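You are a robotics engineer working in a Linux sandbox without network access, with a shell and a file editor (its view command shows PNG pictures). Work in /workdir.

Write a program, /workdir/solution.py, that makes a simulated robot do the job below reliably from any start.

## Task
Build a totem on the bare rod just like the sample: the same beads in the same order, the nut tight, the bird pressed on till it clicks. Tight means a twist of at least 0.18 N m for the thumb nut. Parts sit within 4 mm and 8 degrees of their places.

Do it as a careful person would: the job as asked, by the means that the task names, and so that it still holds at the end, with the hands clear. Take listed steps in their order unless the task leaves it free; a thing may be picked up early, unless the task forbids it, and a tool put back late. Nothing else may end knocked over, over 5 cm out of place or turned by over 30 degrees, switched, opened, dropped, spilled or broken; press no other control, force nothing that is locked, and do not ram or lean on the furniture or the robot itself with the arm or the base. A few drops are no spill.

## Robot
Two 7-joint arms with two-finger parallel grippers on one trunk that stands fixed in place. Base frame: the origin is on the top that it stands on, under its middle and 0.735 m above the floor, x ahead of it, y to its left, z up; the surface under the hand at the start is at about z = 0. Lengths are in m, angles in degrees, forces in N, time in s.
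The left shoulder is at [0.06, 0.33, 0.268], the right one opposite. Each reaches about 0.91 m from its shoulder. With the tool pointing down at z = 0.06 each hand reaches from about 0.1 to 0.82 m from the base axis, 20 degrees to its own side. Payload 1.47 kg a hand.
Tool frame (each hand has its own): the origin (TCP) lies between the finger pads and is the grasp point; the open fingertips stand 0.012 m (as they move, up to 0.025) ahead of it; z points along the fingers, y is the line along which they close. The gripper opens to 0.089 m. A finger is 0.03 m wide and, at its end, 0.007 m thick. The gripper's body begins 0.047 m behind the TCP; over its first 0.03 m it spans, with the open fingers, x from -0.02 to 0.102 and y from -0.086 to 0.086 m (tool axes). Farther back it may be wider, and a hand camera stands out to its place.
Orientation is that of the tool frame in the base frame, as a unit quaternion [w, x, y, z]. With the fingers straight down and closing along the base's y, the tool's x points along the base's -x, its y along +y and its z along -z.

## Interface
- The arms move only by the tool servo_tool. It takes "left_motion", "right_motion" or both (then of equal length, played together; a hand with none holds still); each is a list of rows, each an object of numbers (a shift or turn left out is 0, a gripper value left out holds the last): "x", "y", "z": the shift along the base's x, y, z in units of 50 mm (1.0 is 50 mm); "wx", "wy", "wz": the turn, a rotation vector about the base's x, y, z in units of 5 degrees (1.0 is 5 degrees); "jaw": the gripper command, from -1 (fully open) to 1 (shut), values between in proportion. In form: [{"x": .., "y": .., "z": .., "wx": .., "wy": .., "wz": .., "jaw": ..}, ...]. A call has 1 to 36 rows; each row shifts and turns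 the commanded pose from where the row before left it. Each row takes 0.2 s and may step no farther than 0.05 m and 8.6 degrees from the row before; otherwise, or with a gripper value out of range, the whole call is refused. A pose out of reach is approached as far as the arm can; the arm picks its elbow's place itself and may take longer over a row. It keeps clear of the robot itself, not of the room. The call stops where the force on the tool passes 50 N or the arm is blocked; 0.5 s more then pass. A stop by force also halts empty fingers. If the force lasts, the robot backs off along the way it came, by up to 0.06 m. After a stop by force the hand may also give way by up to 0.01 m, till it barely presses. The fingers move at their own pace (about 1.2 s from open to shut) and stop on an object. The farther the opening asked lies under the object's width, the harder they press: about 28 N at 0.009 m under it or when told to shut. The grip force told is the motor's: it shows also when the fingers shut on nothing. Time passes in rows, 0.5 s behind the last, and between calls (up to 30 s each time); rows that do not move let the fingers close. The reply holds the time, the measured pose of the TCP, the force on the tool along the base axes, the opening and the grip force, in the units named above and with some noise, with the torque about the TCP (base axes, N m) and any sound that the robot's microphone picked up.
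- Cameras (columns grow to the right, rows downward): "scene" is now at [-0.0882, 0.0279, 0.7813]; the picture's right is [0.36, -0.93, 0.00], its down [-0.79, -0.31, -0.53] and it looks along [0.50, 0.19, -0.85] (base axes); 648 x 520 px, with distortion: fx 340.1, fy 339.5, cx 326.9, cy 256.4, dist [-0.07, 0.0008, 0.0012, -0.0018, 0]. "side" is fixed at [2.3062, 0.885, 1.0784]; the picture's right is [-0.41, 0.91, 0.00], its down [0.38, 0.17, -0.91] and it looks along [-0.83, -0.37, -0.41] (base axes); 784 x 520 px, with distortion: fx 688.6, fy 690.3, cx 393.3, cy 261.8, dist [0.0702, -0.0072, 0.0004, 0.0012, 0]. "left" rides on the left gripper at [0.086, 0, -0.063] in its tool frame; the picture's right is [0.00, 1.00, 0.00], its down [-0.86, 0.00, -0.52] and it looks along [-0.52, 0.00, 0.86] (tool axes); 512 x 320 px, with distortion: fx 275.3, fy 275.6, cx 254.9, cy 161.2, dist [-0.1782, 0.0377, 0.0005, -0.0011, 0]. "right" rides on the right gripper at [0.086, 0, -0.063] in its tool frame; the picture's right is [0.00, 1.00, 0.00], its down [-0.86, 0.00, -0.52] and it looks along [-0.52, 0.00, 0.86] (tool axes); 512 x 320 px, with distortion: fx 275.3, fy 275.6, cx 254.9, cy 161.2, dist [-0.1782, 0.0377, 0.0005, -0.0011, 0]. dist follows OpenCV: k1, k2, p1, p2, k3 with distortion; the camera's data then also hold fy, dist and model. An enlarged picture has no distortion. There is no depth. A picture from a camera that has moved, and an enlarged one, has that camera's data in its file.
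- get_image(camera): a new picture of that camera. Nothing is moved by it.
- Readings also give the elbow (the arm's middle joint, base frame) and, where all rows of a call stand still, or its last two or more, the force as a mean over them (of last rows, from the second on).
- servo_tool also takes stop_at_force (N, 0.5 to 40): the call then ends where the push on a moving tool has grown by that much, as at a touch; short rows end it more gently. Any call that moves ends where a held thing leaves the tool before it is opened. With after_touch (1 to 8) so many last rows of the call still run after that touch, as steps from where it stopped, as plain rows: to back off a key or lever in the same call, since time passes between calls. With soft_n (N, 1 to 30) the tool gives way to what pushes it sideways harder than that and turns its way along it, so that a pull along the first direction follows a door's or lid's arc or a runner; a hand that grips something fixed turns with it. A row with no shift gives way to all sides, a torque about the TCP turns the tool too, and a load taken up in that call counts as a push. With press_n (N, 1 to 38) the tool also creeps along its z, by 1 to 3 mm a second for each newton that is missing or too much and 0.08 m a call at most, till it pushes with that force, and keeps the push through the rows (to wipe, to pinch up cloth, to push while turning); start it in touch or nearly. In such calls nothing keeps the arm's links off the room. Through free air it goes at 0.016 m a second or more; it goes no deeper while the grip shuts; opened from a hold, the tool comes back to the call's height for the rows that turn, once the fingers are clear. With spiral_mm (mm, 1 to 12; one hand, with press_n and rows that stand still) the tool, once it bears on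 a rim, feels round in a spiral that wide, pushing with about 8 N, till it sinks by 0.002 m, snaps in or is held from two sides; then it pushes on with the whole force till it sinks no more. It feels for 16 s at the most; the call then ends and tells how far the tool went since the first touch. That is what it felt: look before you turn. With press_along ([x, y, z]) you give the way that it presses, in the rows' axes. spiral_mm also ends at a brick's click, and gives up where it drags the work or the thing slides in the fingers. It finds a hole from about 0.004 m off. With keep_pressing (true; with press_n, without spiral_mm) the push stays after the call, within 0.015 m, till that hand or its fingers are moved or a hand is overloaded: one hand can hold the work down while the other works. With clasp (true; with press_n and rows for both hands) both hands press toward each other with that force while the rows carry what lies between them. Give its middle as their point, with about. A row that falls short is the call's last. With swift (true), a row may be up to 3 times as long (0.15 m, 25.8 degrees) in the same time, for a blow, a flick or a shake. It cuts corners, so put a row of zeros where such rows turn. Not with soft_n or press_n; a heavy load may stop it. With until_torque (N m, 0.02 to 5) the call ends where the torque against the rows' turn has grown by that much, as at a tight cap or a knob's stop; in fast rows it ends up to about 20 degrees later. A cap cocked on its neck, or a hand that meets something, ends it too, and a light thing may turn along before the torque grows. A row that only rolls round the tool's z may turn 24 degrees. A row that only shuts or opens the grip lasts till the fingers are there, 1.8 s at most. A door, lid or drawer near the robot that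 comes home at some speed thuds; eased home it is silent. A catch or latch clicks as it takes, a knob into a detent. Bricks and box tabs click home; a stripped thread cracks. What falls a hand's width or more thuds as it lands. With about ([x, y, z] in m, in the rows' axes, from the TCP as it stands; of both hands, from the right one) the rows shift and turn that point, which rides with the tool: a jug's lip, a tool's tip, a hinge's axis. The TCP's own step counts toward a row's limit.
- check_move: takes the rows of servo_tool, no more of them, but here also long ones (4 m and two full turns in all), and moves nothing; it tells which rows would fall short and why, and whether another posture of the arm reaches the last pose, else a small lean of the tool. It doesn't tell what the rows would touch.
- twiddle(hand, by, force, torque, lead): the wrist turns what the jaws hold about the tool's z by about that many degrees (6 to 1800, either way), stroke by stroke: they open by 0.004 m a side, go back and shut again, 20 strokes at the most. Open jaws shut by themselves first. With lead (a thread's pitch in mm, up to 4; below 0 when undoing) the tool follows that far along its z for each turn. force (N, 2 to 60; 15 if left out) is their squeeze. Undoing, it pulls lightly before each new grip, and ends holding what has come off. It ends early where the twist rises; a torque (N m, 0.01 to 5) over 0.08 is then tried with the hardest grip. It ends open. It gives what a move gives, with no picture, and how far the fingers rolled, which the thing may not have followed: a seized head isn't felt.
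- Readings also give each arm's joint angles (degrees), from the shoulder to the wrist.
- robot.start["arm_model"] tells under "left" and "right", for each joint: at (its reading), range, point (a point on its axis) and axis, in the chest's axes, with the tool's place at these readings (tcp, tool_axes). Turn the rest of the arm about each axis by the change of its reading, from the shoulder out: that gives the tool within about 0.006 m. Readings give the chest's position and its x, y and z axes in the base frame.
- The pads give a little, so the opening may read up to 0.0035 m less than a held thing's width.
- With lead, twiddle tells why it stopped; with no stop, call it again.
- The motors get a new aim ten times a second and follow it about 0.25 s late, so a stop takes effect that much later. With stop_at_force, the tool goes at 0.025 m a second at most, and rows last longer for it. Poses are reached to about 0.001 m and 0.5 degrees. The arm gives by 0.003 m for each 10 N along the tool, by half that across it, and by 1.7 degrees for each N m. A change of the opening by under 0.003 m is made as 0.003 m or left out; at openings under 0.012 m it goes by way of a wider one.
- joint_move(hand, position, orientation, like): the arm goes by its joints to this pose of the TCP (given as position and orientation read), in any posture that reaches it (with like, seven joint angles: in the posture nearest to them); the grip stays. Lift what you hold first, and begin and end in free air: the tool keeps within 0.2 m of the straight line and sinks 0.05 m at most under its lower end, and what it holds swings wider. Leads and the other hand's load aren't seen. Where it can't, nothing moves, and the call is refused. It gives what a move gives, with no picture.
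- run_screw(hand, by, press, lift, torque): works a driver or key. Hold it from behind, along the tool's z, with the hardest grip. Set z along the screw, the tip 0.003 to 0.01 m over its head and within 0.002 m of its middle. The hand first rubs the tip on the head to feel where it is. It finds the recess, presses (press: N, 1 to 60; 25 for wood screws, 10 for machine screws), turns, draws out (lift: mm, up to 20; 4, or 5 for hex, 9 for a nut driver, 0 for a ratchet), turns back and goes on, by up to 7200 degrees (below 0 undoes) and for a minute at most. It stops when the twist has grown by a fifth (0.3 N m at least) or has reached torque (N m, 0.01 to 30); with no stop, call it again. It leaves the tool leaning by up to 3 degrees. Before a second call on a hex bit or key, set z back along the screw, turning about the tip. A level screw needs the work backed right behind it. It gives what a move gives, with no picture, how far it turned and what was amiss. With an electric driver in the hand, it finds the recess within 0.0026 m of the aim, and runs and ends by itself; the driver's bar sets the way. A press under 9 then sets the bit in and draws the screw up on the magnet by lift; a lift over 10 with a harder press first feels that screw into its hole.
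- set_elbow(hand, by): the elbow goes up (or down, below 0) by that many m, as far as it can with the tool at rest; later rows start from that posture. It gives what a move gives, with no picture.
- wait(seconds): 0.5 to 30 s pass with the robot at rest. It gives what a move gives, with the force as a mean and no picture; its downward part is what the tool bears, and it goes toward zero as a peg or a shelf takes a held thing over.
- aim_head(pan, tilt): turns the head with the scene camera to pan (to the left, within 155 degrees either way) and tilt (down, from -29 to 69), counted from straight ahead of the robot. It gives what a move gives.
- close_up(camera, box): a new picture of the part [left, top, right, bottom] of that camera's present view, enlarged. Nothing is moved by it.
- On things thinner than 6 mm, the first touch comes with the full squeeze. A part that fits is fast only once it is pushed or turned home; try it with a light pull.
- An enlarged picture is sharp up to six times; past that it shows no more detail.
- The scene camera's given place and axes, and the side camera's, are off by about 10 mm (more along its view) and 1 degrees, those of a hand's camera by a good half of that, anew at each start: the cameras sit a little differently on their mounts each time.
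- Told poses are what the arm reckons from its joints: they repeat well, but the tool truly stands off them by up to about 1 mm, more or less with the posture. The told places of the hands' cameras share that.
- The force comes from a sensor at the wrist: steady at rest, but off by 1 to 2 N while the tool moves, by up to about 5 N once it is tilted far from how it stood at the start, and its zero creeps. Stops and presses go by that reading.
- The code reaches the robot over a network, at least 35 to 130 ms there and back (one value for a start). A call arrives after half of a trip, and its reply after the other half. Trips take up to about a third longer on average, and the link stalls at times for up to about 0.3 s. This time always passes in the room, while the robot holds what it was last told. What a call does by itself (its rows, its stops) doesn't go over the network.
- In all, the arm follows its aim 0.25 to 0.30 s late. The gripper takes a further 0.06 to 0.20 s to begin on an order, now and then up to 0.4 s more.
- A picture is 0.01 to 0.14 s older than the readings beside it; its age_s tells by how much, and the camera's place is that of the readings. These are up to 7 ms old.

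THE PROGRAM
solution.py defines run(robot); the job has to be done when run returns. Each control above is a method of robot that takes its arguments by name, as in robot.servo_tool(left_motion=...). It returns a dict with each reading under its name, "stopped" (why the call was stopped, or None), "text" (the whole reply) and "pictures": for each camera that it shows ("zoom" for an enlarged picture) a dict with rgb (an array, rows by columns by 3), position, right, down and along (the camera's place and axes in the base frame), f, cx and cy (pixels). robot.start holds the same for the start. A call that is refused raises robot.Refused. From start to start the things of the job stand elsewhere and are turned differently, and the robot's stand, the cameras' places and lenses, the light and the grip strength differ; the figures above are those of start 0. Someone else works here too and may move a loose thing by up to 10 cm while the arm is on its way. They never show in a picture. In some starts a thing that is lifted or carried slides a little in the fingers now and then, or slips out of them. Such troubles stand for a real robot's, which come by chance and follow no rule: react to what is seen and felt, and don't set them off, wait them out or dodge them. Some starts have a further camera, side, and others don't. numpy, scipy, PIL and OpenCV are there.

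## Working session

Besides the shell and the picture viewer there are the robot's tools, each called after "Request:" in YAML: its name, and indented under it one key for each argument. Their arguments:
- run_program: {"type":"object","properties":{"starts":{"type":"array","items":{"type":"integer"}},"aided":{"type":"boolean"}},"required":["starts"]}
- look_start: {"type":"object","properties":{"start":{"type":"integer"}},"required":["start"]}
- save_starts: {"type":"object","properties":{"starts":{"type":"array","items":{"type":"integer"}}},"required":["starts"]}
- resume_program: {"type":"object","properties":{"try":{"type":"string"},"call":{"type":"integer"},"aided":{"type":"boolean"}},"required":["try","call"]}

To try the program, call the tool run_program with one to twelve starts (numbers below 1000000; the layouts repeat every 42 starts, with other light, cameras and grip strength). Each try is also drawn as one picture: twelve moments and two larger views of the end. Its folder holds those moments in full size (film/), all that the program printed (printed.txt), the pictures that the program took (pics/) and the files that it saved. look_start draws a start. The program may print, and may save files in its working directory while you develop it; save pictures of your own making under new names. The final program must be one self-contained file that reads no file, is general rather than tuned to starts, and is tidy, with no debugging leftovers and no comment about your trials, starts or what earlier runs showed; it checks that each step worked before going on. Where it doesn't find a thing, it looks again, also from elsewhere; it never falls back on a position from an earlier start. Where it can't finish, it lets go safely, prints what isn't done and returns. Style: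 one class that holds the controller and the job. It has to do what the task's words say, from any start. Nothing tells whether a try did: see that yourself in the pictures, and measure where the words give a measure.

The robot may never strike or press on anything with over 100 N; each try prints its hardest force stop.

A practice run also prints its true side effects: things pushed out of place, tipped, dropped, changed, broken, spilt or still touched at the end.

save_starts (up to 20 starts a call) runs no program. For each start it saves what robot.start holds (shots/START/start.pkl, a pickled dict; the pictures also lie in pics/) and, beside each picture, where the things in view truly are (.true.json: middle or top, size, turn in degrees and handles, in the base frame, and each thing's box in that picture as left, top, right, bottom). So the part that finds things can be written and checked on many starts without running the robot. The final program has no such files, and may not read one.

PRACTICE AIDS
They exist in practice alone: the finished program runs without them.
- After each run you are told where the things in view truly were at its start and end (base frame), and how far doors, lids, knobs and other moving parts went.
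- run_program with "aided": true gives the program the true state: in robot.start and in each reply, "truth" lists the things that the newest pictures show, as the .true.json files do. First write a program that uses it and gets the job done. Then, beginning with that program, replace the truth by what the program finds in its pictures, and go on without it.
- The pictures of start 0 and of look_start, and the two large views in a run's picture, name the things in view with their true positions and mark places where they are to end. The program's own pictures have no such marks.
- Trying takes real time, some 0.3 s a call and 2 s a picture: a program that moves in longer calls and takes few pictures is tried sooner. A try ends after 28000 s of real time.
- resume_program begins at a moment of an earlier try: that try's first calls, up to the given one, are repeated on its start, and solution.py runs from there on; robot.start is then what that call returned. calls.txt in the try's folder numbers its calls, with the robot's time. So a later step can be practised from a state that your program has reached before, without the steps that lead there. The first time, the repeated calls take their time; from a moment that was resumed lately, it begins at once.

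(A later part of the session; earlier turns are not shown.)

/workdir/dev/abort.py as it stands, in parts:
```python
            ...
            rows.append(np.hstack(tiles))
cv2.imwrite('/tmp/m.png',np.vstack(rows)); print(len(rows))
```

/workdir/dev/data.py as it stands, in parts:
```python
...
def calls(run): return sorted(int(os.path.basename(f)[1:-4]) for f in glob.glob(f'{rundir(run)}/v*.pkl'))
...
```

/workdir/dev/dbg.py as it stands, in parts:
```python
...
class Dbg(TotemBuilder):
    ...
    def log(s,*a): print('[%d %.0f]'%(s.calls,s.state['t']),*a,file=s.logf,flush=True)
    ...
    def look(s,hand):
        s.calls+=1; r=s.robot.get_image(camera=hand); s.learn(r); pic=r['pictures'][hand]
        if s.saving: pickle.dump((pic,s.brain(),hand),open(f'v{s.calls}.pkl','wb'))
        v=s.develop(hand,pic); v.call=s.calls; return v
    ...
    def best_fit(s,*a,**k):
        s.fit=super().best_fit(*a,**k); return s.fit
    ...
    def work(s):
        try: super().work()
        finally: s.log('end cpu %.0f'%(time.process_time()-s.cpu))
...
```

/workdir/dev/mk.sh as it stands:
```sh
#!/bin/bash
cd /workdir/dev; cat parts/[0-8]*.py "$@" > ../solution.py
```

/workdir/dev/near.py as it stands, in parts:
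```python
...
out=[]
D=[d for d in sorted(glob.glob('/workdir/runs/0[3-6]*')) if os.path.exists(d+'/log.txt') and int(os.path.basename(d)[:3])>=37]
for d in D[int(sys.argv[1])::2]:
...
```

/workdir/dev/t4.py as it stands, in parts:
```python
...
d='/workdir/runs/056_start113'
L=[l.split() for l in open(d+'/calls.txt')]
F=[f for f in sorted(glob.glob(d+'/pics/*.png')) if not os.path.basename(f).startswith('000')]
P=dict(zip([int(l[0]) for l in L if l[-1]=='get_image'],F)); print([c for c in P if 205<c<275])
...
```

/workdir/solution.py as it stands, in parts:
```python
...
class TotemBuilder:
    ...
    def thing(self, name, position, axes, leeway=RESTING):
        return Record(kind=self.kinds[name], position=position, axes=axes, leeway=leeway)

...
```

Request:
run_program:
  starts: [133,134,135,136,137,138,139,140,141,166,169]

```text
start 133: the program ran to its end; ended at 744 s after 383 calls; force stops 0; side effects: none; picture: runs/067_start133/film.png
truly, at the start (base frame, m): totem stand middle [0.271, 0.357, 0.144], turned -9.0 degrees; ball bead middle [0.604, 0.087, 0.02], turned -54.0 degrees; saucer bead middle [0.443, 0.5, 0.009], turned 20.0 degrees; melon bead middle [0.476, 0.408, 0.018], turned 150.0 degrees; drum bead middle [0.311, 0.144, 0.015], turned 113.0 degrees; diamond bead middle [0.451, 0.295, 0.015], turned -90.0 degrees; bell bead middle [0.548, 0.57, 0.017], turned -52.0 degrees; berry bead middle [0.298, 0.507, 0.014], turned -66.0 degrees; thumb nut middle [0.606, 0.368, 0.007], turned 72.0 degrees; bird finial middle [0.34, 0.603, 0.012], turned -172.0 degrees; barrel bead middle [0.47, 0.14, 0.023], turned 90.0 degrees; sample totem middle [0.173, 0.551, 0.163], turned 77.0 degrees; cone bead middle [0.56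, 0.24, 0.016], turned 90.0 degrees
truly, at the end (base frame, m): totem stand middle [0.27, 0.357, 0.144], turned -9.0 degrees; ball bead middle [0.27, 0.358, 0.065], turned -81.0 degrees; saucer bead middle [0.27, 0.357, 0.094], turned 17.0 degrees; melon bead middle [0.271, 0.357, 0.121], turned -122.0 degrees; drum bead middle [0.271, 0.357, 0.154], turned 109.0 degrees; diamond bead middle [0.27, 0.357, 0.184], turned -134.0 degrees; bell bead middle [0.271, 0.357, 0.216], turned -70.0 degrees; berry bead middle [0.27, 0.357, 0.246], turned -134.0 degrees; thumb nut middle [0.27, 0.357, 0.267], turned 54.0 degrees; bird finial middle [0.269, 0.357, 0.303], turned -1.0 degrees; sample totem middle [0.173, 0.551, 0.163], turned 77.0 degrees

start 134: the program ran to its end; ended at 717 s after 375 calls; force stops 0; side effects: none; picture: runs/067_start134/film.png
truly, at the start (base frame, m): totem stand middle [0.513, 0.181, 0.144], turned -148.0 degrees; ball bead middle [0.358, -0.161, 0.02], turned 83.0 degrees; saucer bead middle [0.665, 0.301, 0.009], turned -50.0 degrees; melon bead middle [0.635, 0.053, 0.018], turned 71.0 degrees; drum bead middle [0.403, 0.033, 0.015], turned 99.0 degrees; diamond bead middle [0.349, 0.092, 0.015], turned -166.0 degrees; bell bead middle [0.587, 0.341, 0.017], turned 34.0 degrees; berry bead middle [0.369, 0.301, 0.014], turned 67.0 degrees; thumb nut middle [0.653, 0.216, 0.007], turned 160.0 degrees; bird finial middle [0.691, 0.115, 0.012], turned -155.0 degrees; sample totem middle [0.406, 0.439, 0.163], turned 38.0 degrees; cone bead middle [0.495, -0.014, 0.016], turned 45.0 degrees; barrel bead middle [0.361, -0.021, 0.023], turned 45.0 degrees
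truly, at the end (base frame, m): totem stand middle [0.513, 0.181, 0.144], turned -148.0 degrees; ball bead middle [0.513, 0.181, 0.065], turned 48.0 degrees; saucer bead middle [0.512, 0.181, 0.094], turned -86.0 degrees; melon bead middle [0.512, 0.18, 0.121], turned 101.0 degrees; drum bead middle [0.513, 0.181, 0.154], turned 92.0 degrees; diamond bead middle [0.513, 0.181, 0.184], turned -139.0 degrees; bell bead middle [0.512, 0.181, 0.216], turned 3.0 degrees; berry bead middle [0.513, 0.181, 0.246], turned 82.0 degrees; thumb nut middle [0.513, 0.181, 0.267], turned 109.0 degrees; bird finial middle [0.514, 0.181, 0.303], turned -179.0 degrees; sample totem middle [0.406, 0.439, 0.163], turned 38.0 degrees

start 135: the program ran to its end; ended at 773 s after 398 calls; force stops 0; side effects: none; picture: runs/067_start135/film.png
truly, at the start (base frame, m): totem stand middle [0.485, 0.151, 0.144], turned 39.0 degrees; ball bead middle [0.203, 0.038, 0.02], turned -126.0 degrees; saucer bead middle [0.53, 0.307, 0.009], turned 73.0 degrees; melon bead middle [0.628, 0.058, 0.018], turned -108.0 degrees; drum bead middle [0.344, 0.257, 0.015], turned -52.0 degrees; diamond bead middle [0.363, 0.072, 0.015], turned 36.0 degrees; bell bead middle [0.727, 0.15, 0.017], turned -37.0 degrees; berry bead middle [0.326, 0.174, 0.014], turned -28.0 degrees; thumb nut middle [0.633, 0.193, 0.007], turned -59.0 degrees; bird finial middle [0.629, 0.287, 0.012], turned 54.0 degrees; cone bead middle [0.495, -0.014, 0.016], turned 45.0 degrees; barrel bead middle [0.361, -0.021, 0.023], turned 45.0 degrees; sample totem middle [0.317, 0.439, 0.163], turned 23.0 degrees
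truly, at the end (base frame, m): totem stand middle [0.485, 0.151, 0.144], turned 39.0 degrees; ball bead middle [0.485, 0.151, 0.065], turned -140.0 degrees; saucer bead middle [0.486, 0.15, 0.094], turned 5.0 degrees; melon bead middle [0.486, 0.151, 0.121], turned -39.0 degrees; drum bead middle [0.484, 0.15, 0.154], turned -20.0 degrees; diamond bead middle [0.485, 0.15, 0.184], turned 68.0 degrees; bell bead middle [0.484, 0.15, 0.216], turned -78.0 degrees; berry bead middle [0.485, 0.151, 0.246], turned 10.0 degrees; thumb nut middle [0.485, 0.151, 0.267], turned -137.0 degrees; bird finial middle [0.484, 0.151, 0.303], turned 1.0 degrees; sample totem middle [0.317, 0.439, 0.163], turned 23.0 degrees
The ball: it lies elsewhere now.
The ball: it lies elsewhere now.

start 136: the program ran to its end; ended at 723 s after 388 calls; force stops 0; side effects: none; picture: runs/067_start136/film.png
truly, at the start (base frame, m): totem stand middle [0.46, 0.172, 0.144], turned 46.0 degrees; ball bead middle [0.394, 0.042, 0.02], turned 160.0 degrees; saucer bead middle [0.501, 0.307, 0.009], turned 32.0 degrees; melon bead middle [0.582, 0.063, 0.018], turned -107.0 degrees; drum bead middle [0.284, 0.192, 0.015], turned -119.0 degrees; diamond bead middle [0.243, -0.044, 0.015], turned 110.0 degrees; bell bead middle [0.691, 0.25, 0.017], turned -106.0 degrees; berry bead middle [0.605, 0.165, 0.014], turned -25.0 degrees; bird finial middle [0.35, 0.25, 0.012], turned -137.0 degrees; barrel bead middle [0.361, -0.021, 0.023], turned 45.0 degrees; sample totem middle [0.401, 0.419, 0.163], turned 66.0 degrees; cone bead middle [0.495, -0.014, 0.016], turned 45.0 degrees
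truly, at the end (base frame, m): totem stand middle [0.46, 0.172, 0.144], turned 46.0 degrees; ball bead middle [0.461, 0.172, 0.065], turned -170.0 degrees; saucer bead middle [0.46, 0.172, 0.094], turned -45.0 degrees; melon bead middle [0.461, 0.172, 0.121], turned 19.0 degrees; drum bead middle [0.46, 0.173, 0.154], turned -23.0 degrees; diamond bead middle [0.461, 0.172, 0.184], turned 150.0 degrees; bell bead middle [0.461, 0.173, 0.216], turned -67.0 degrees; berry bead middle [0.461, 0.173, 0.246], turned -56.0 degrees; thumb nut middle [0.46, 0.172, 0.267], turned 50.0 degrees; bird finial middle [0.461, 0.171, 0.303], turned 141.0 degrees; sample totem middle [0.401, 0.419, 0.163], turned 66.0 degrees
The diamond: it moved, or something is in the way.

start 137: the program ran to its end; ended at 717 s after 383 calls; force stops 0; side effects: none; picture: runs/067_start137/film.png
truly, at the start (base frame, m): totem stand middle [0.423, 0.144, 0.144], turned -60.0 degrees; ball bead middle [0.366, -0.142, 0.02], turned 41.0 degrees; saucer bead middle [0.554, 0.343, 0.009], turned 92.0 degrees; melon bead middle [0.49, 0.266, 0.018], turned 126.0 degrees; drum bead middle [0.234, 0.129, 0.015], turned -44.0 degrees; diamond bead middle [0.644, 0.24, 0.015], turned 18.0 degrees; bell bead middle [0.638, 0.094, 0.017], turned -28.0 degrees; berry bead middle [0.718, 0.27, 0.014], turned -131.0 degrees; thumb nut middle [0.311, 0.24, 0.007], turned 17.0 degrees; bird finial middle [0.457, -0.086, 0.012], turned -138.0 degrees; cone bead middle [0.495, -0.014, 0.016], turned 45.0 degrees; barrel bead middle [0.361, -0.021, 0.023], turned 45.0 degrees; sample totem middle [0.415, 0.409, 0.163], turned 28.0 degrees
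truly, at the end (base frame, m): totem stand middle [0.423, 0.144, 0.144], turned -60.0 degrees; ball bead middle [0.423, 0.143, 0.065], turned 21.0 degrees; saucer bead middle [0.423, 0.144, 0.094], turned 33.0 degrees; melon bead middle [0.423, 0.144, 0.121], turned -156.0 degrees; drum bead middle [0.422, 0.143, 0.154], turned -104.0 degrees; diamond bead middle [0.423, 0.144, 0.184], turned 29.0 degrees; bell bead middle [0.422, 0.143, 0.216], turned -48.0 degrees; berry bead middle [0.423, 0.143, 0.246], turned -149.0 degrees; thumb nut middle [0.423, 0.144, 0.267], turned -106.0 degrees; bird finial middle [0.424, 0.143, 0.303], turned 161.0 degrees; sample totem middle [0.415, 0.409, 0.163], turned 28.0 degrees

start 138: the program ran to its end; ended at 713 s after 378 calls; force stops 0; side effects: none; picture: runs/067_start138/film.png
truly, at the start (base frame, m): totem stand middle [0.462, 0.175, 0.144], turned -139.0 degrees; ball bead middle [0.364, -0.179, 0.02], turned -121.0 degrees; saucer bead middle [0.638, 0.333, 0.009], turned -121.0 degrees; melon bead middle [0.661, 0.121, 0.018], turned -158.0 degrees; drum bead middle [0.347, 0.095, 0.015], turned -139.0 degrees; diamond bead middle [0.495, 0.355, 0.015], turned -150.0 degrees; bell bead middle [0.723, 0.198, 0.017], turned -29.0 degrees; berry bead middle [0.578, 0.29, 0.014], turned -35.0 degrees; thumb nut middle [0.388, 0.281, 0.007], turned 144.0 degrees; bird finial middle [0.487, -0.112, 0.012], turned -67.0 degrees; sample totem middle [0.32, 0.411, 0.163], turned 74.0 degrees; cone bead middle [0.495, -0.014, 0.016], turned 45.0 degrees; barrel bead middle [0.361, -0.021, 0.023], turned 45.0 degrees
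truly, at the end (base frame, m): totem stand middle [0.462, 0.175, 0.144], turned -139.0 degrees; ball bead middle [0.461, 0.176, 0.065], turned -48.0 degrees; saucer bead middle [0.461, 0.176, 0.094], turned -111.0 degrees; melon bead middle [0.462, 0.175, 0.121], turned -91.0 degrees; drum bead middle [0.461, 0.176, 0.154], turned -135.0 degrees; diamond bead middle [0.461, 0.176, 0.184], turned 134.0 degrees; bell bead middle [0.463, 0.176, 0.216], turned 33.0 degrees; berry bead middle [0.462, 0.175, 0.246], turned -30.0 degrees; thumb nut middle [0.462, 0.175, 0.267], turned 17.0 degrees; bird finial middle [0.463, 0.175, 0.303], turned 161.0 degrees; sample totem middle [0.32, 0.411, 0.163], turned 74.0 degrees

start 139: the program ran to its end; ended at 262 s after 145 calls; force stops 0; side effects: totem teal ball on the floor; picture: runs/067_start139/film.png
truly, at the start (base frame, m): totem stand middle [0.471, 0.387, 0.144], turned 115.0 degrees; ball bead middle [0.406, 0.006, 0.02], turned 138.0 degrees; saucer bead middle [0.428, 0.576, 0.009], turned 141.0 degrees; drum bead middle [0.408, 0.192, 0.015], turned 149.0 degrees; bell bead middle [0.566, 0.554, 0.017], turned 85.0 degrees; berry bead middle [0.488, 0.247, 0.014], turned -10.0 degrees; thumb nut middle [0.353, 0.265, 0.007], turned -129.0 degrees; bird finial middle [0.583, 0.106, 0.012], turned 15.0 degrees; sample totem middle [0.163, 0.51, 0.163], turned 125.0 degrees; barrel bead middle [0.47, 0.14, 0.023], turned 90.0 degrees; cone bead middle [0.56, 0.24, 0.016], turned 90.0 degrees
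truly, at the end (base frame, m): totem stand middle [0.471, 0.386, 0.144], turned 115.0 degrees; ball bead middle [0.536, -0.508, -0.715], turned -117.0 degrees; saucer bead middle [0.428, 0.576, 0.009], turned 141.0 degrees; melon bead middle [0.276, 0.362, 0.018], turned 30.0 degrees; drum bead middle [0.408, 0.192, 0.015], turned 149.0 degrees; diamond bead middle [0.244, 0.255, 0.015], turned -93.0 degrees; bell bead middle [0.566, 0.554, 0.017], turned 85.0 degrees; berry bead middle [0.488, 0.247, 0.014], turned -10.0 degrees; thumb nut middle [0.353, 0.265, 0.007], turned -129.0 degrees; bird finial middle [0.583, 0.106, 0.012], turned 15.0 degrees; sample totem middle [0.163, 0.51, 0.163], turned 125.0 degrees
The totem is not finished: the ball is nowhere to be seen. Not done: ball, saucer, melon, drum, diamond, bell, berry, nut, bird.

start 140: the program ran to its end; ended at 789 s after 411 calls; force stops 0; side effects: none; picture: runs/067_start140/film.png
truly, at the start (base frame, m): totem stand middle [0.427, 0.195, 0.144], turned 11.0 degrees; ball bead middle [0.413, 0.317, 0.02], turned -17.0 degrees; saucer bead middle [0.441, 0.489, 0.009], turned 64.0 degrees; melon bead middle [0.566, 0.234, 0.018], turned 14.0 degrees; drum bead middle [0.464, -0.029, 0.015], turned 171.0 degrees; diamond bead middle [0.235, 0.183, 0.015], turned -166.0 degrees; bell bead middle [0.617, 0.416, 0.017], turned 36.0 degrees; berry bead middle [0.344, 0.4, 0.014], turned -156.0 degrees; thumb nut middle [0.42, 0.389, 0.007], turned -52.0 degrees; bird finial middle [0.504, 0.385, 0.012], turned 1.0 degrees; sample totem middle [0.208, 0.437, 0.163], turned 101.0 degrees; barrel bead middle [0.47, 0.04, 0.023], turned 90.0 degrees; cone bead middle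 [0.56, 0.14, 0.016], turned 90.0 degrees
truly, at the end (base frame, m): totem stand middle [0.427, 0.195, 0.144], turned 11.0 degrees; ball bead middle [0.426, 0.195, 0.065], turned -28.0 degrees; saucer bead middle [0.426, 0.195, 0.094], turned 44.0 degrees; melon bead middle [0.426, 0.195, 0.121], turned 54.0 degrees; drum bead middle [0.426, 0.194, 0.154], turned 117.0 degrees; diamond bead middle [0.428, 0.195, 0.184], turned -88.0 degrees; bell bead middle [0.428, 0.195, 0.216], turned 2.0 degrees; berry bead middle [0.427, 0.195, 0.246], turned 56.0 degrees; thumb nut middle [0.427, 0.195, 0.267], turned -144.0 degrees; bird finial middle [0.426, 0.195, 0.303], turned -2.0 degrees; sample totem middle [0.208, 0.437, 0.163], turned 101.0 degrees
The berry: it moved, or something is in the way.

start 141: the program ran to its end; ended at 765 s after 389 calls; force stops 0; side effects: none; picture: runs/067_start141/film.png
truly, at the start (base frame, m): totem stand middle [0.445, 0.263, 0.144], turned 138.0 degrees; ball bead middle [0.596, 0.09, 0.02], turned -126.0 degrees; saucer bead middle [0.631, 0.363, 0.009], turned -138.0 degrees; melon bead middle [0.79, 0.302, 0.018], turned -45.0 degrees; drum bead middle [0.351, 0.059, 0.015], turned 107.0 degrees; diamond bead middle [0.506, 0.124, 0.015], turned 67.0 degrees; bell bead middle [0.702, 0.199, 0.017], turned 78.0 degrees; berry bead middle [0.503, 0.363, 0.014], turned 80.0 degrees; thumb nut middle [0.408, 0.136, 0.007], turned 0.0 degrees; bird finial middle [0.768, 0.135, 0.013], turned -147.0 degrees; sample totem middle [0.323, 0.418, 0.163], turned 77.0 degrees; cone bead middle [0.53, 0.021, 0.016], turned 45.0 degrees; barrel bead middle [0.396, 0.014, 0.023], turned 45.0 degrees
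truly, at the end (base frame, m): totem stand middle [0.445, 0.263, 0.144], turned 139.0 degrees; ball bead middle [0.444, 0.263, 0.065], turned -172.0 degrees; saucer bead middle [0.445, 0.263, 0.094], turned -54.0 degrees; melon bead middle [0.445, 0.263, 0.121], turned 31.0 degrees; drum bead middle [0.445, 0.262, 0.154], turned 47.0 degrees; diamond bead middle [0.445, 0.262, 0.184], turned 30.0 degrees; bell bead middle [0.445, 0.263, 0.216], turned 149.0 degrees; berry bead middle [0.445, 0.263, 0.246], turned 91.0 degrees; thumb nut middle [0.445, 0.263, 0.267], turned -44.0 degrees; bird finial middle [0.444, 0.263, 0.303], turned -23.0 degrees; sample totem middle [0.323, 0.418, 0.163], turned 77.0 degrees

start 166: the program ran to its end; ended at 790 s after 406 calls; force stops 0; side effects: none; picture: runs/067_start166/film.png
truly, at the start (base frame, m): totem stand middle [0.504, 0.158, 0.144], turned 40.0 degrees; ball bead middle [0.384, -0.19, 0.02], turned -23.0 degrees; saucer bead middle [0.627, 0.221, 0.009], turned 46.0 degrees; melon bead middle [0.434, 0.069, 0.018], turned -36.0 degrees; drum bead middle [0.371, 0.132, 0.015], turned -117.0 degrees; diamond bead middle [0.591, 0.362, 0.015], turned 126.0 degrees; bell bead middle [0.689, 0.287, 0.017], turned 107.0 degrees; berry bead middle [0.568, 0.266, 0.014], turned 13.0 degrees; thumb nut middle [0.357, 0.273, 0.007], turned 47.0 degrees; bird finial middle [0.622, 0.083, 0.012], turned -67.0 degrees; sample totem middle [0.397, 0.442, 0.163], turned 15.0 degrees; barrel bead middle [0.361, -0.021, 0.023], turned 45.0 degrees; cone bead middle [0.495, -0.014, 0.016], turned 45.0 degrees
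truly, at the end (base frame, m): totem stand middle [0.504, 0.158, 0.144], turned 40.0 degrees; ball bead middle [0.505, 0.158, 0.065], turned 38.0 degrees; saucer bead middle [0.504, 0.158, 0.094], turned 88.0 degrees; melon bead middle [0.504, 0.158, 0.121], turned -7.0 degrees; drum bead middle [0.504, 0.157, 0.154], turned -64.0 degrees; diamond bead middle [0.505, 0.157, 0.184], turned 95.0 degrees; bell bead middle [0.505, 0.158, 0.216], turned 117.0 degrees; berry bead middle [0.504, 0.158, 0.246], turned 3.0 degrees; thumb nut middle [0.504, 0.158, 0.267], turned -93.0 degrees; bird finial middle [0.505, 0.157, 0.303], turned 101.0 degrees; sample totem middle [0.397, 0.442, 0.163], turned 15.0 degrees

start 169: the program ran to its end; ended at 786 s after 432 calls; force stops 0; side effects: none; picture: runs/067_start169/film.png
truly, at the start (base frame, m): totem stand middle [0.335, 0.338, 0.144], turned 99.0 degrees; ball bead middle [0.47, 0.385, 0.02], turned 126.0 degrees; saucer bead middle [0.377, 0.473, 0.009], turned 20.0 degrees; melon bead middle [0.509, 0.498, 0.018], turned -72.0 degrees; drum bead middle [0.186, 0.327, 0.015], turned -78.0 degrees; diamond bead middle [0.291, 0.175, 0.015], turned 96.0 degrees; bell bead middle [0.489, 0.577, 0.017], turned 14.0 degrees; berry bead middle [0.252, 0.481, 0.014], turned 25.0 degrees; thumb nut middle [0.444, 0.173, 0.007], turned 83.0 degrees; bird finial middle [0.176, 0.477, 0.012], turned 98.0 degrees; sample totem middle [0.048, 0.491, 0.163], turned 125.0 degrees
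truly, at the end (base frame, m): totem stand middle [0.335, 0.338, 0.144], turned 99.0 degrees; ball bead middle [0.335, 0.337, 0.065], turned 131.0 degrees; saucer bead middle [0.335, 0.338, 0.094], turned 0.0 degrees; melon bead middle [0.336, 0.338, 0.121], turned -66.0 degrees; drum bead middle [0.335, 0.338, 0.154], turned 24.0 degrees; diamond bead middle [0.334, 0.338, 0.184], turned 79.0 degrees; bell bead middle [0.336, 0.338, 0.216], turned 26.0 degrees; berry bead middle [0.335, 0.338, 0.246], turned -95.0 degrees; thumb nut middle [0.335, 0.338, 0.267], turned 135.0 degrees; bird finial middle [0.334, 0.339, 0.303], turned -40.0 degrees; sample totem middle [0.048, 0.491, 0.163], turned 125.0 degrees
The nut: it moved, or something is in the way.
```

```bash
cd /workdir/runs/067_start139; awk '{print $1,$2,$4}' calls.txt | sed -n 55,146p | awk '{printf "%s:%s(%s) ", $1, substr($3,1,1),$2}'; cat > /workdir/dev/pics.py <<'E'
"""pics.py RUNDIR FIRST LAST [step]: montage of a try's hand pictures between two calls"""
import cv2,numpy as np,glob,sys
d=glob.glob('/workdir/runs/'+sys.argv[1])[0]
F=[f for f in sorted(glob.glob(d+'/pics/*.png')) if '/000' not in f]
L=[l.split() for l in open(d+'/calls.txt')]
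P=dict(zip([int(l[0]) for l in L if l[-1]=='get_image'],F))
ims=[]
for c in [c for c in P if int(sys.argv[2])<=c<=int(sys.argv[3])][:12]:
    im=cv2.imread(P[c]); cv2.putText(im,f'{c} {P[c].split("_")[-1][0]}',(4,20),0,.7,(0,0,255),2); ims.append(im)
while len(ims)%3: ims.append(ims[0]*0)
cv2.imwrite('/tmp/m.png',np.vstack([np.hstack(ims[i:i+3]) for i in range(0,len(ims),3)]))
E
python /workdir/dev/pics.py 067_start139 66 125
```

```text
55:g(111.8) 56:j(113.4) 57:j(114.6) 58:g(114.6) 59:j(123.2) 60:j(124.7) 61:s(126.7) 62:j(129.3) 63:j(131.5) 64:j(132.9) 65:g(133.0) 66:s(134.9) 67:s(137.5) 68:g(137.6) 69:s(139.8) 70:s(141.1) 71:g(141.2) 72:s(142.6) 73:g(142.7) 74:j(145.3) 75:j(147.2) 76:g(147.2) 77:s(148.3) 78:g(148.4) 79:j(151.0) 80:g(151.1) 81:s(152.3) 82:g(152.4) 83:s(153.9) 84:s(155.5) 85:s(158.9) 86:s(161.2) 87:s(162.8) 88:s(164.2) 89:s(165.0) 90:s(165.9) 91:s(166.7) 92:s(167.5) 93:s(168.3) 94:s(176.2) 95:s(177.4) 96:s(178.4) 97:s(179.7) 98:g(179.7) 99:j(183.8) 100:j(185.3) 101:j(187.6) 102:j(189.1) 103:j(190.9) 104:j(193.2) 105:j(195.2) 106:j(197.2) 107:g(197.3) 108:j(198.7) 109:g(198.8) 110:j(200.4) 111:j(201.9) 112:j(203.3) 113:g(203.4) 114:j(205.5) 115:j(207.0) 116:g(207.2) 117:j(210.0) 118:g(210.1) 119:j(212.2) 120:j(214.3) 121:g(214.4) 122:j(216.9) 123:j(220.5) 124:j(222.0) 125:j(224.3) 126:g(224.4) 127:j(228.3) 128:j(230.8) 129:j(233.7) 130:g(233.8) 131:j(235.7) 132:j(237.2) 133:g(237.2) 134:j(240.7) 135:j(243.5) 136:j(245.4) 137:g(245.5) 138:j(248.0) 139:j(249.6) 140:g(249.7) 141:j(253.9) 142:g(254.0) 143:j(258.3) 144:j(260.1) 145:j(262.3) 
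```

View /tmp/m.png

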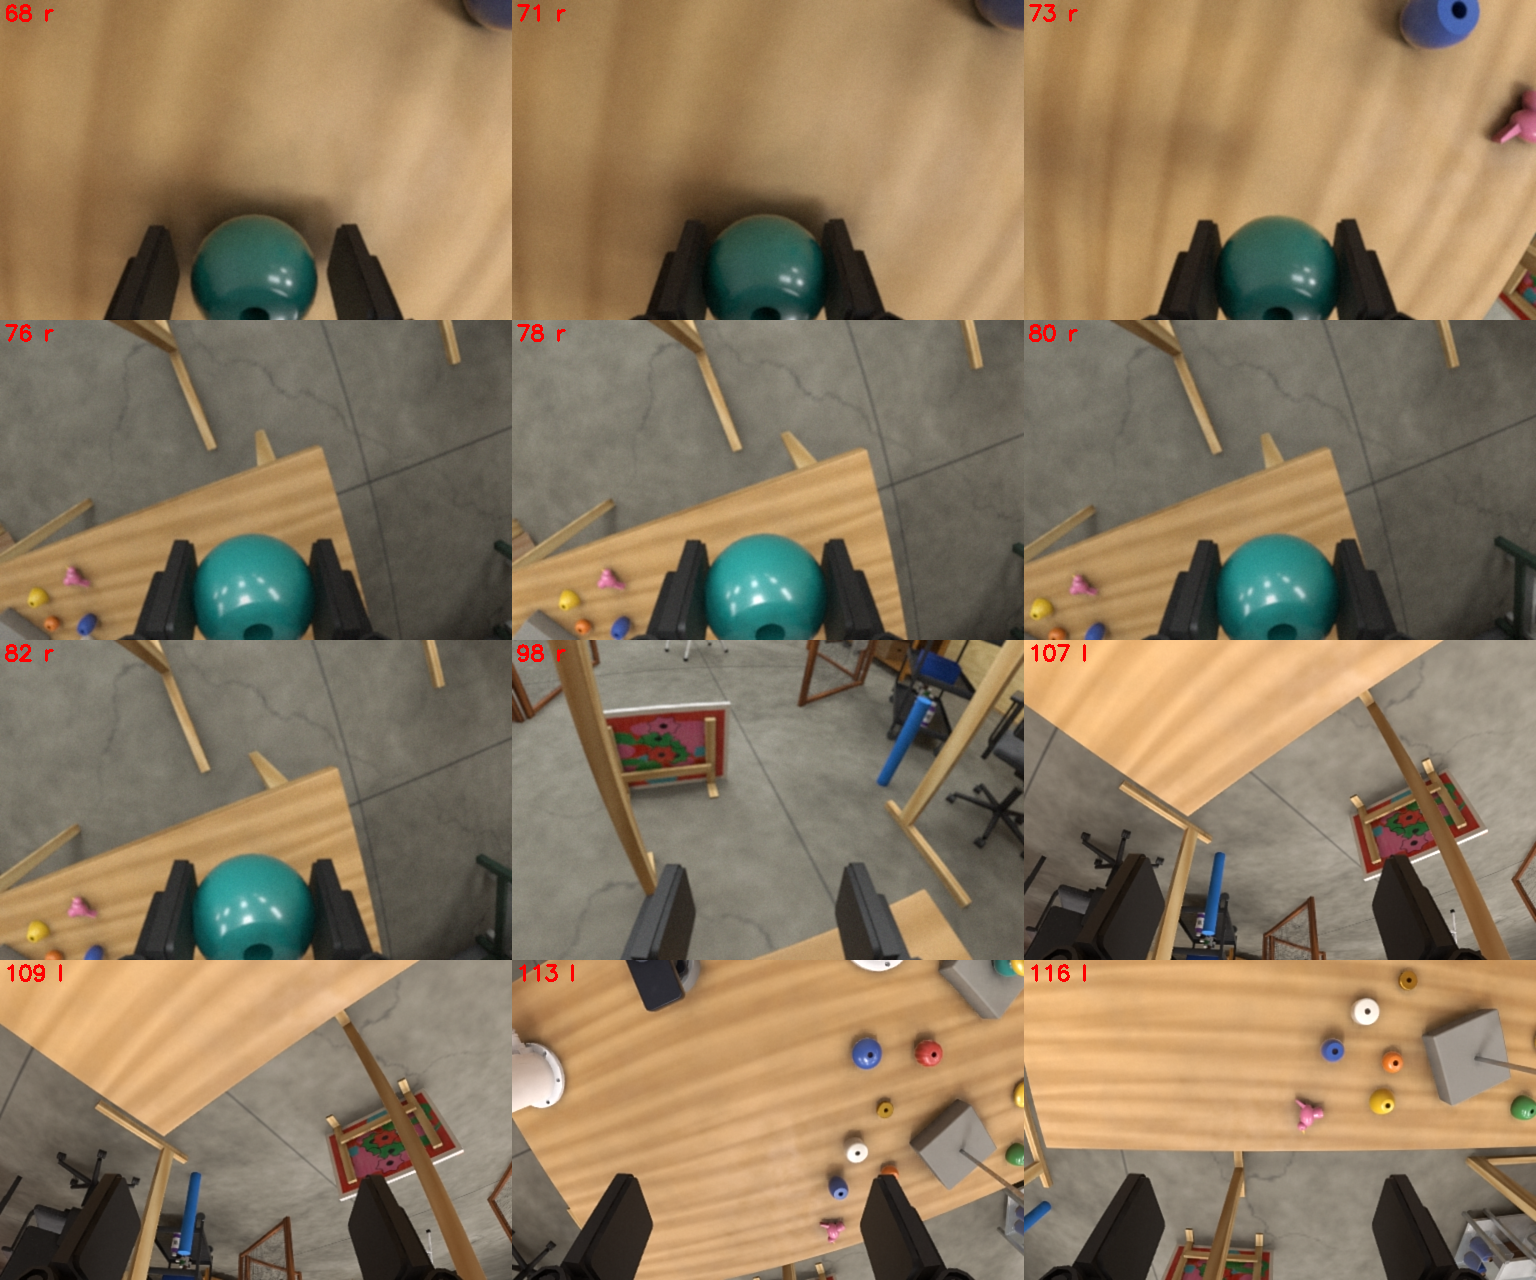

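```bash
cd /workdir/dev; ./mk.sh dbg.py; cat >> ../solution.py <<'E'
class V(Dbg):
    def grey_blocks(s,v):
        b=super().grey_blocks(v)
        for x in b: s.log('block',x.position,round(x.score,2),'grey %.2f'%x.greyness,'stand %.2f'%s.best_fit([s.thing('stand',x.position,x.axes)],v).score)
        return b
    def let_go(s,h,o): raise LookupError('enough')
    def free_hands(s): pass
    def park(s,h): return False if any(s.held.values()) else super().park(h)
def run(robot): V(robot).work()
E
python pics.py 067_start139 0 60
```

```text
(no output)
```

Request:
run_program:
  starts: [139]
  aided: true

```text
start 139: the program ran to its end; ended at 142 s after 85 calls; force stops 0; side effects: totem teal ball is still touched; picture: runs/068_start139/film.png
truly, at the start (base frame, m): totem stand middle [0.471, 0.387, 0.144], turned 115.0 degrees; ball bead middle [0.406, 0.006, 0.02], turned 138.0 degrees; saucer bead middle [0.428, 0.576, 0.009], turned 141.0 degrees; drum bead middle [0.408, 0.192, 0.015], turned 149.0 degrees; bell bead middle [0.566, 0.554, 0.017], turned 85.0 degrees; berry bead middle [0.488, 0.247, 0.014], turned -10.0 degrees; thumb nut middle [0.353, 0.265, 0.007], turned -129.0 degrees; bird finial middle [0.583, 0.106, 0.012], turned 15.0 degrees; sample totem middle [0.163, 0.51, 0.163], turned 125.0 degrees; barrel bead middle [0.47, 0.14, 0.023], turned 90.0 degrees; cone bead middle [0.56, 0.24, 0.016], turned 90.0 degrees
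truly, at the end (base frame, m): totem stand middle [0.471, 0.387, 0.144], turned 115.0 degrees; ball bead middle [0.471, 0.387, 0.069], turned -100.0 degrees; saucer bead middle [0.428, 0.576, 0.009], turned 141.0 degrees; melon bead middle [0.276, 0.362, 0.018], turned 30.0 degrees; drum bead middle [0.408, 0.192, 0.015], turned 149.0 degrees; diamond bead middle [0.244, 0.255, 0.015], turned -93.0 degrees; bell bead middle [0.566, 0.554, 0.017], turned 85.0 degrees; berry bead middle [0.488, 0.247, 0.014], turned -10.0 degrees; thumb nut middle [0.353, 0.265, 0.007], turned -129.0 degrees; bird finial middle [0.583, 0.106, 0.012], turned 15.0 degrees; cone bead middle [0.56, 0.24, 0.016], turned 90.0 degrees; barrel bead middle [0.47, 0.14, 0.023], turned 90.0 degrees; sample totem middle [0.163, 0.51, 0.163], turned 125.0 degrees
The totem is not finished: enough. Not done: ball, saucer, melon, drum, diamond, bell, berry, nut, bird.
```

```bash
cd /workdir; cp dev/old/final_v3.py solution.py; cut -c1-260 $(ls -d runs/068*)/log.txt
```

```text
[9 16] block [0.485  0.3919 0.    ] 0.47 grey 0.96 stand 0.45
[9 16] block [0.1731 0.5252 0.    ] 0.56 grey 0.82 stand 0.46
[51 91] survey samp 0.56/2 stan 0.45/1 diam 0.71/1 drum 0.69/1 melo 0.69/1 bell 0.66/2 ball 0.65/2 barr 0.63/1 nut 0.62/0 bird 0.62/2 berr 0.58/1 sauc 0.54/2 cone 0.48/1 MISSING set() [array([4.6, 2.9, 2.6]), array([ 0.5, -5.2,  4.2])]
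[54 98] read 54 ball saucer melon drum diamond bell berry
[56 99] read 56 ball saucer melon drum diamond bell berry
[56 99] ==== CKPT ball cpu 20
[59 105] approach ball left tilt 0 cpu 1
[67 114]   lift [-15.  37.  79.] inland 37 -> 75
[68 114]   load 68 0.93 slide 0.4 turn 1.1 o 0.0475 17.9 err [0.9 0.2 0. ] tilt 0
[68 114] ==== CKPT thread cpu 21
[73 119]   load 73 0.85 slide -0.8 turn 0.8 o 0.0473 16.3 err [0.2 1.6 0.9] tilt 0
[73 119]   tip 71 0.71 [-0.   0.3 -0.5] lean 1 err [ 0.5  1.7 -0.4] REL(tool) [0.4 0.  1.3]
[78 129]   swivel 27 [-2.4 -0.3  0.5] [ 0.03 -0.1   0.06]
[79 129]   swivel 0 [-0.8  0.   0.3] [ 0.05 -0.08  0.05]
[80 131]   swivel 27 [-2.6 -0.6  2.4] [ 0.39 -0.05  0.14]
[81 132]   swivel 1 [-0.7  0.6 -0.4] [-0.02 -0.14  0.14]
[82 132]   swivel 4 [ 2.4 -0.6 -0.3] [-0.03 -0.06  0.15]
[83 133]   swivel 1 [ 0.5  0.1 -0.2] [ 0.05 -0.06  0.11]
[85 142] end cpu 22
```

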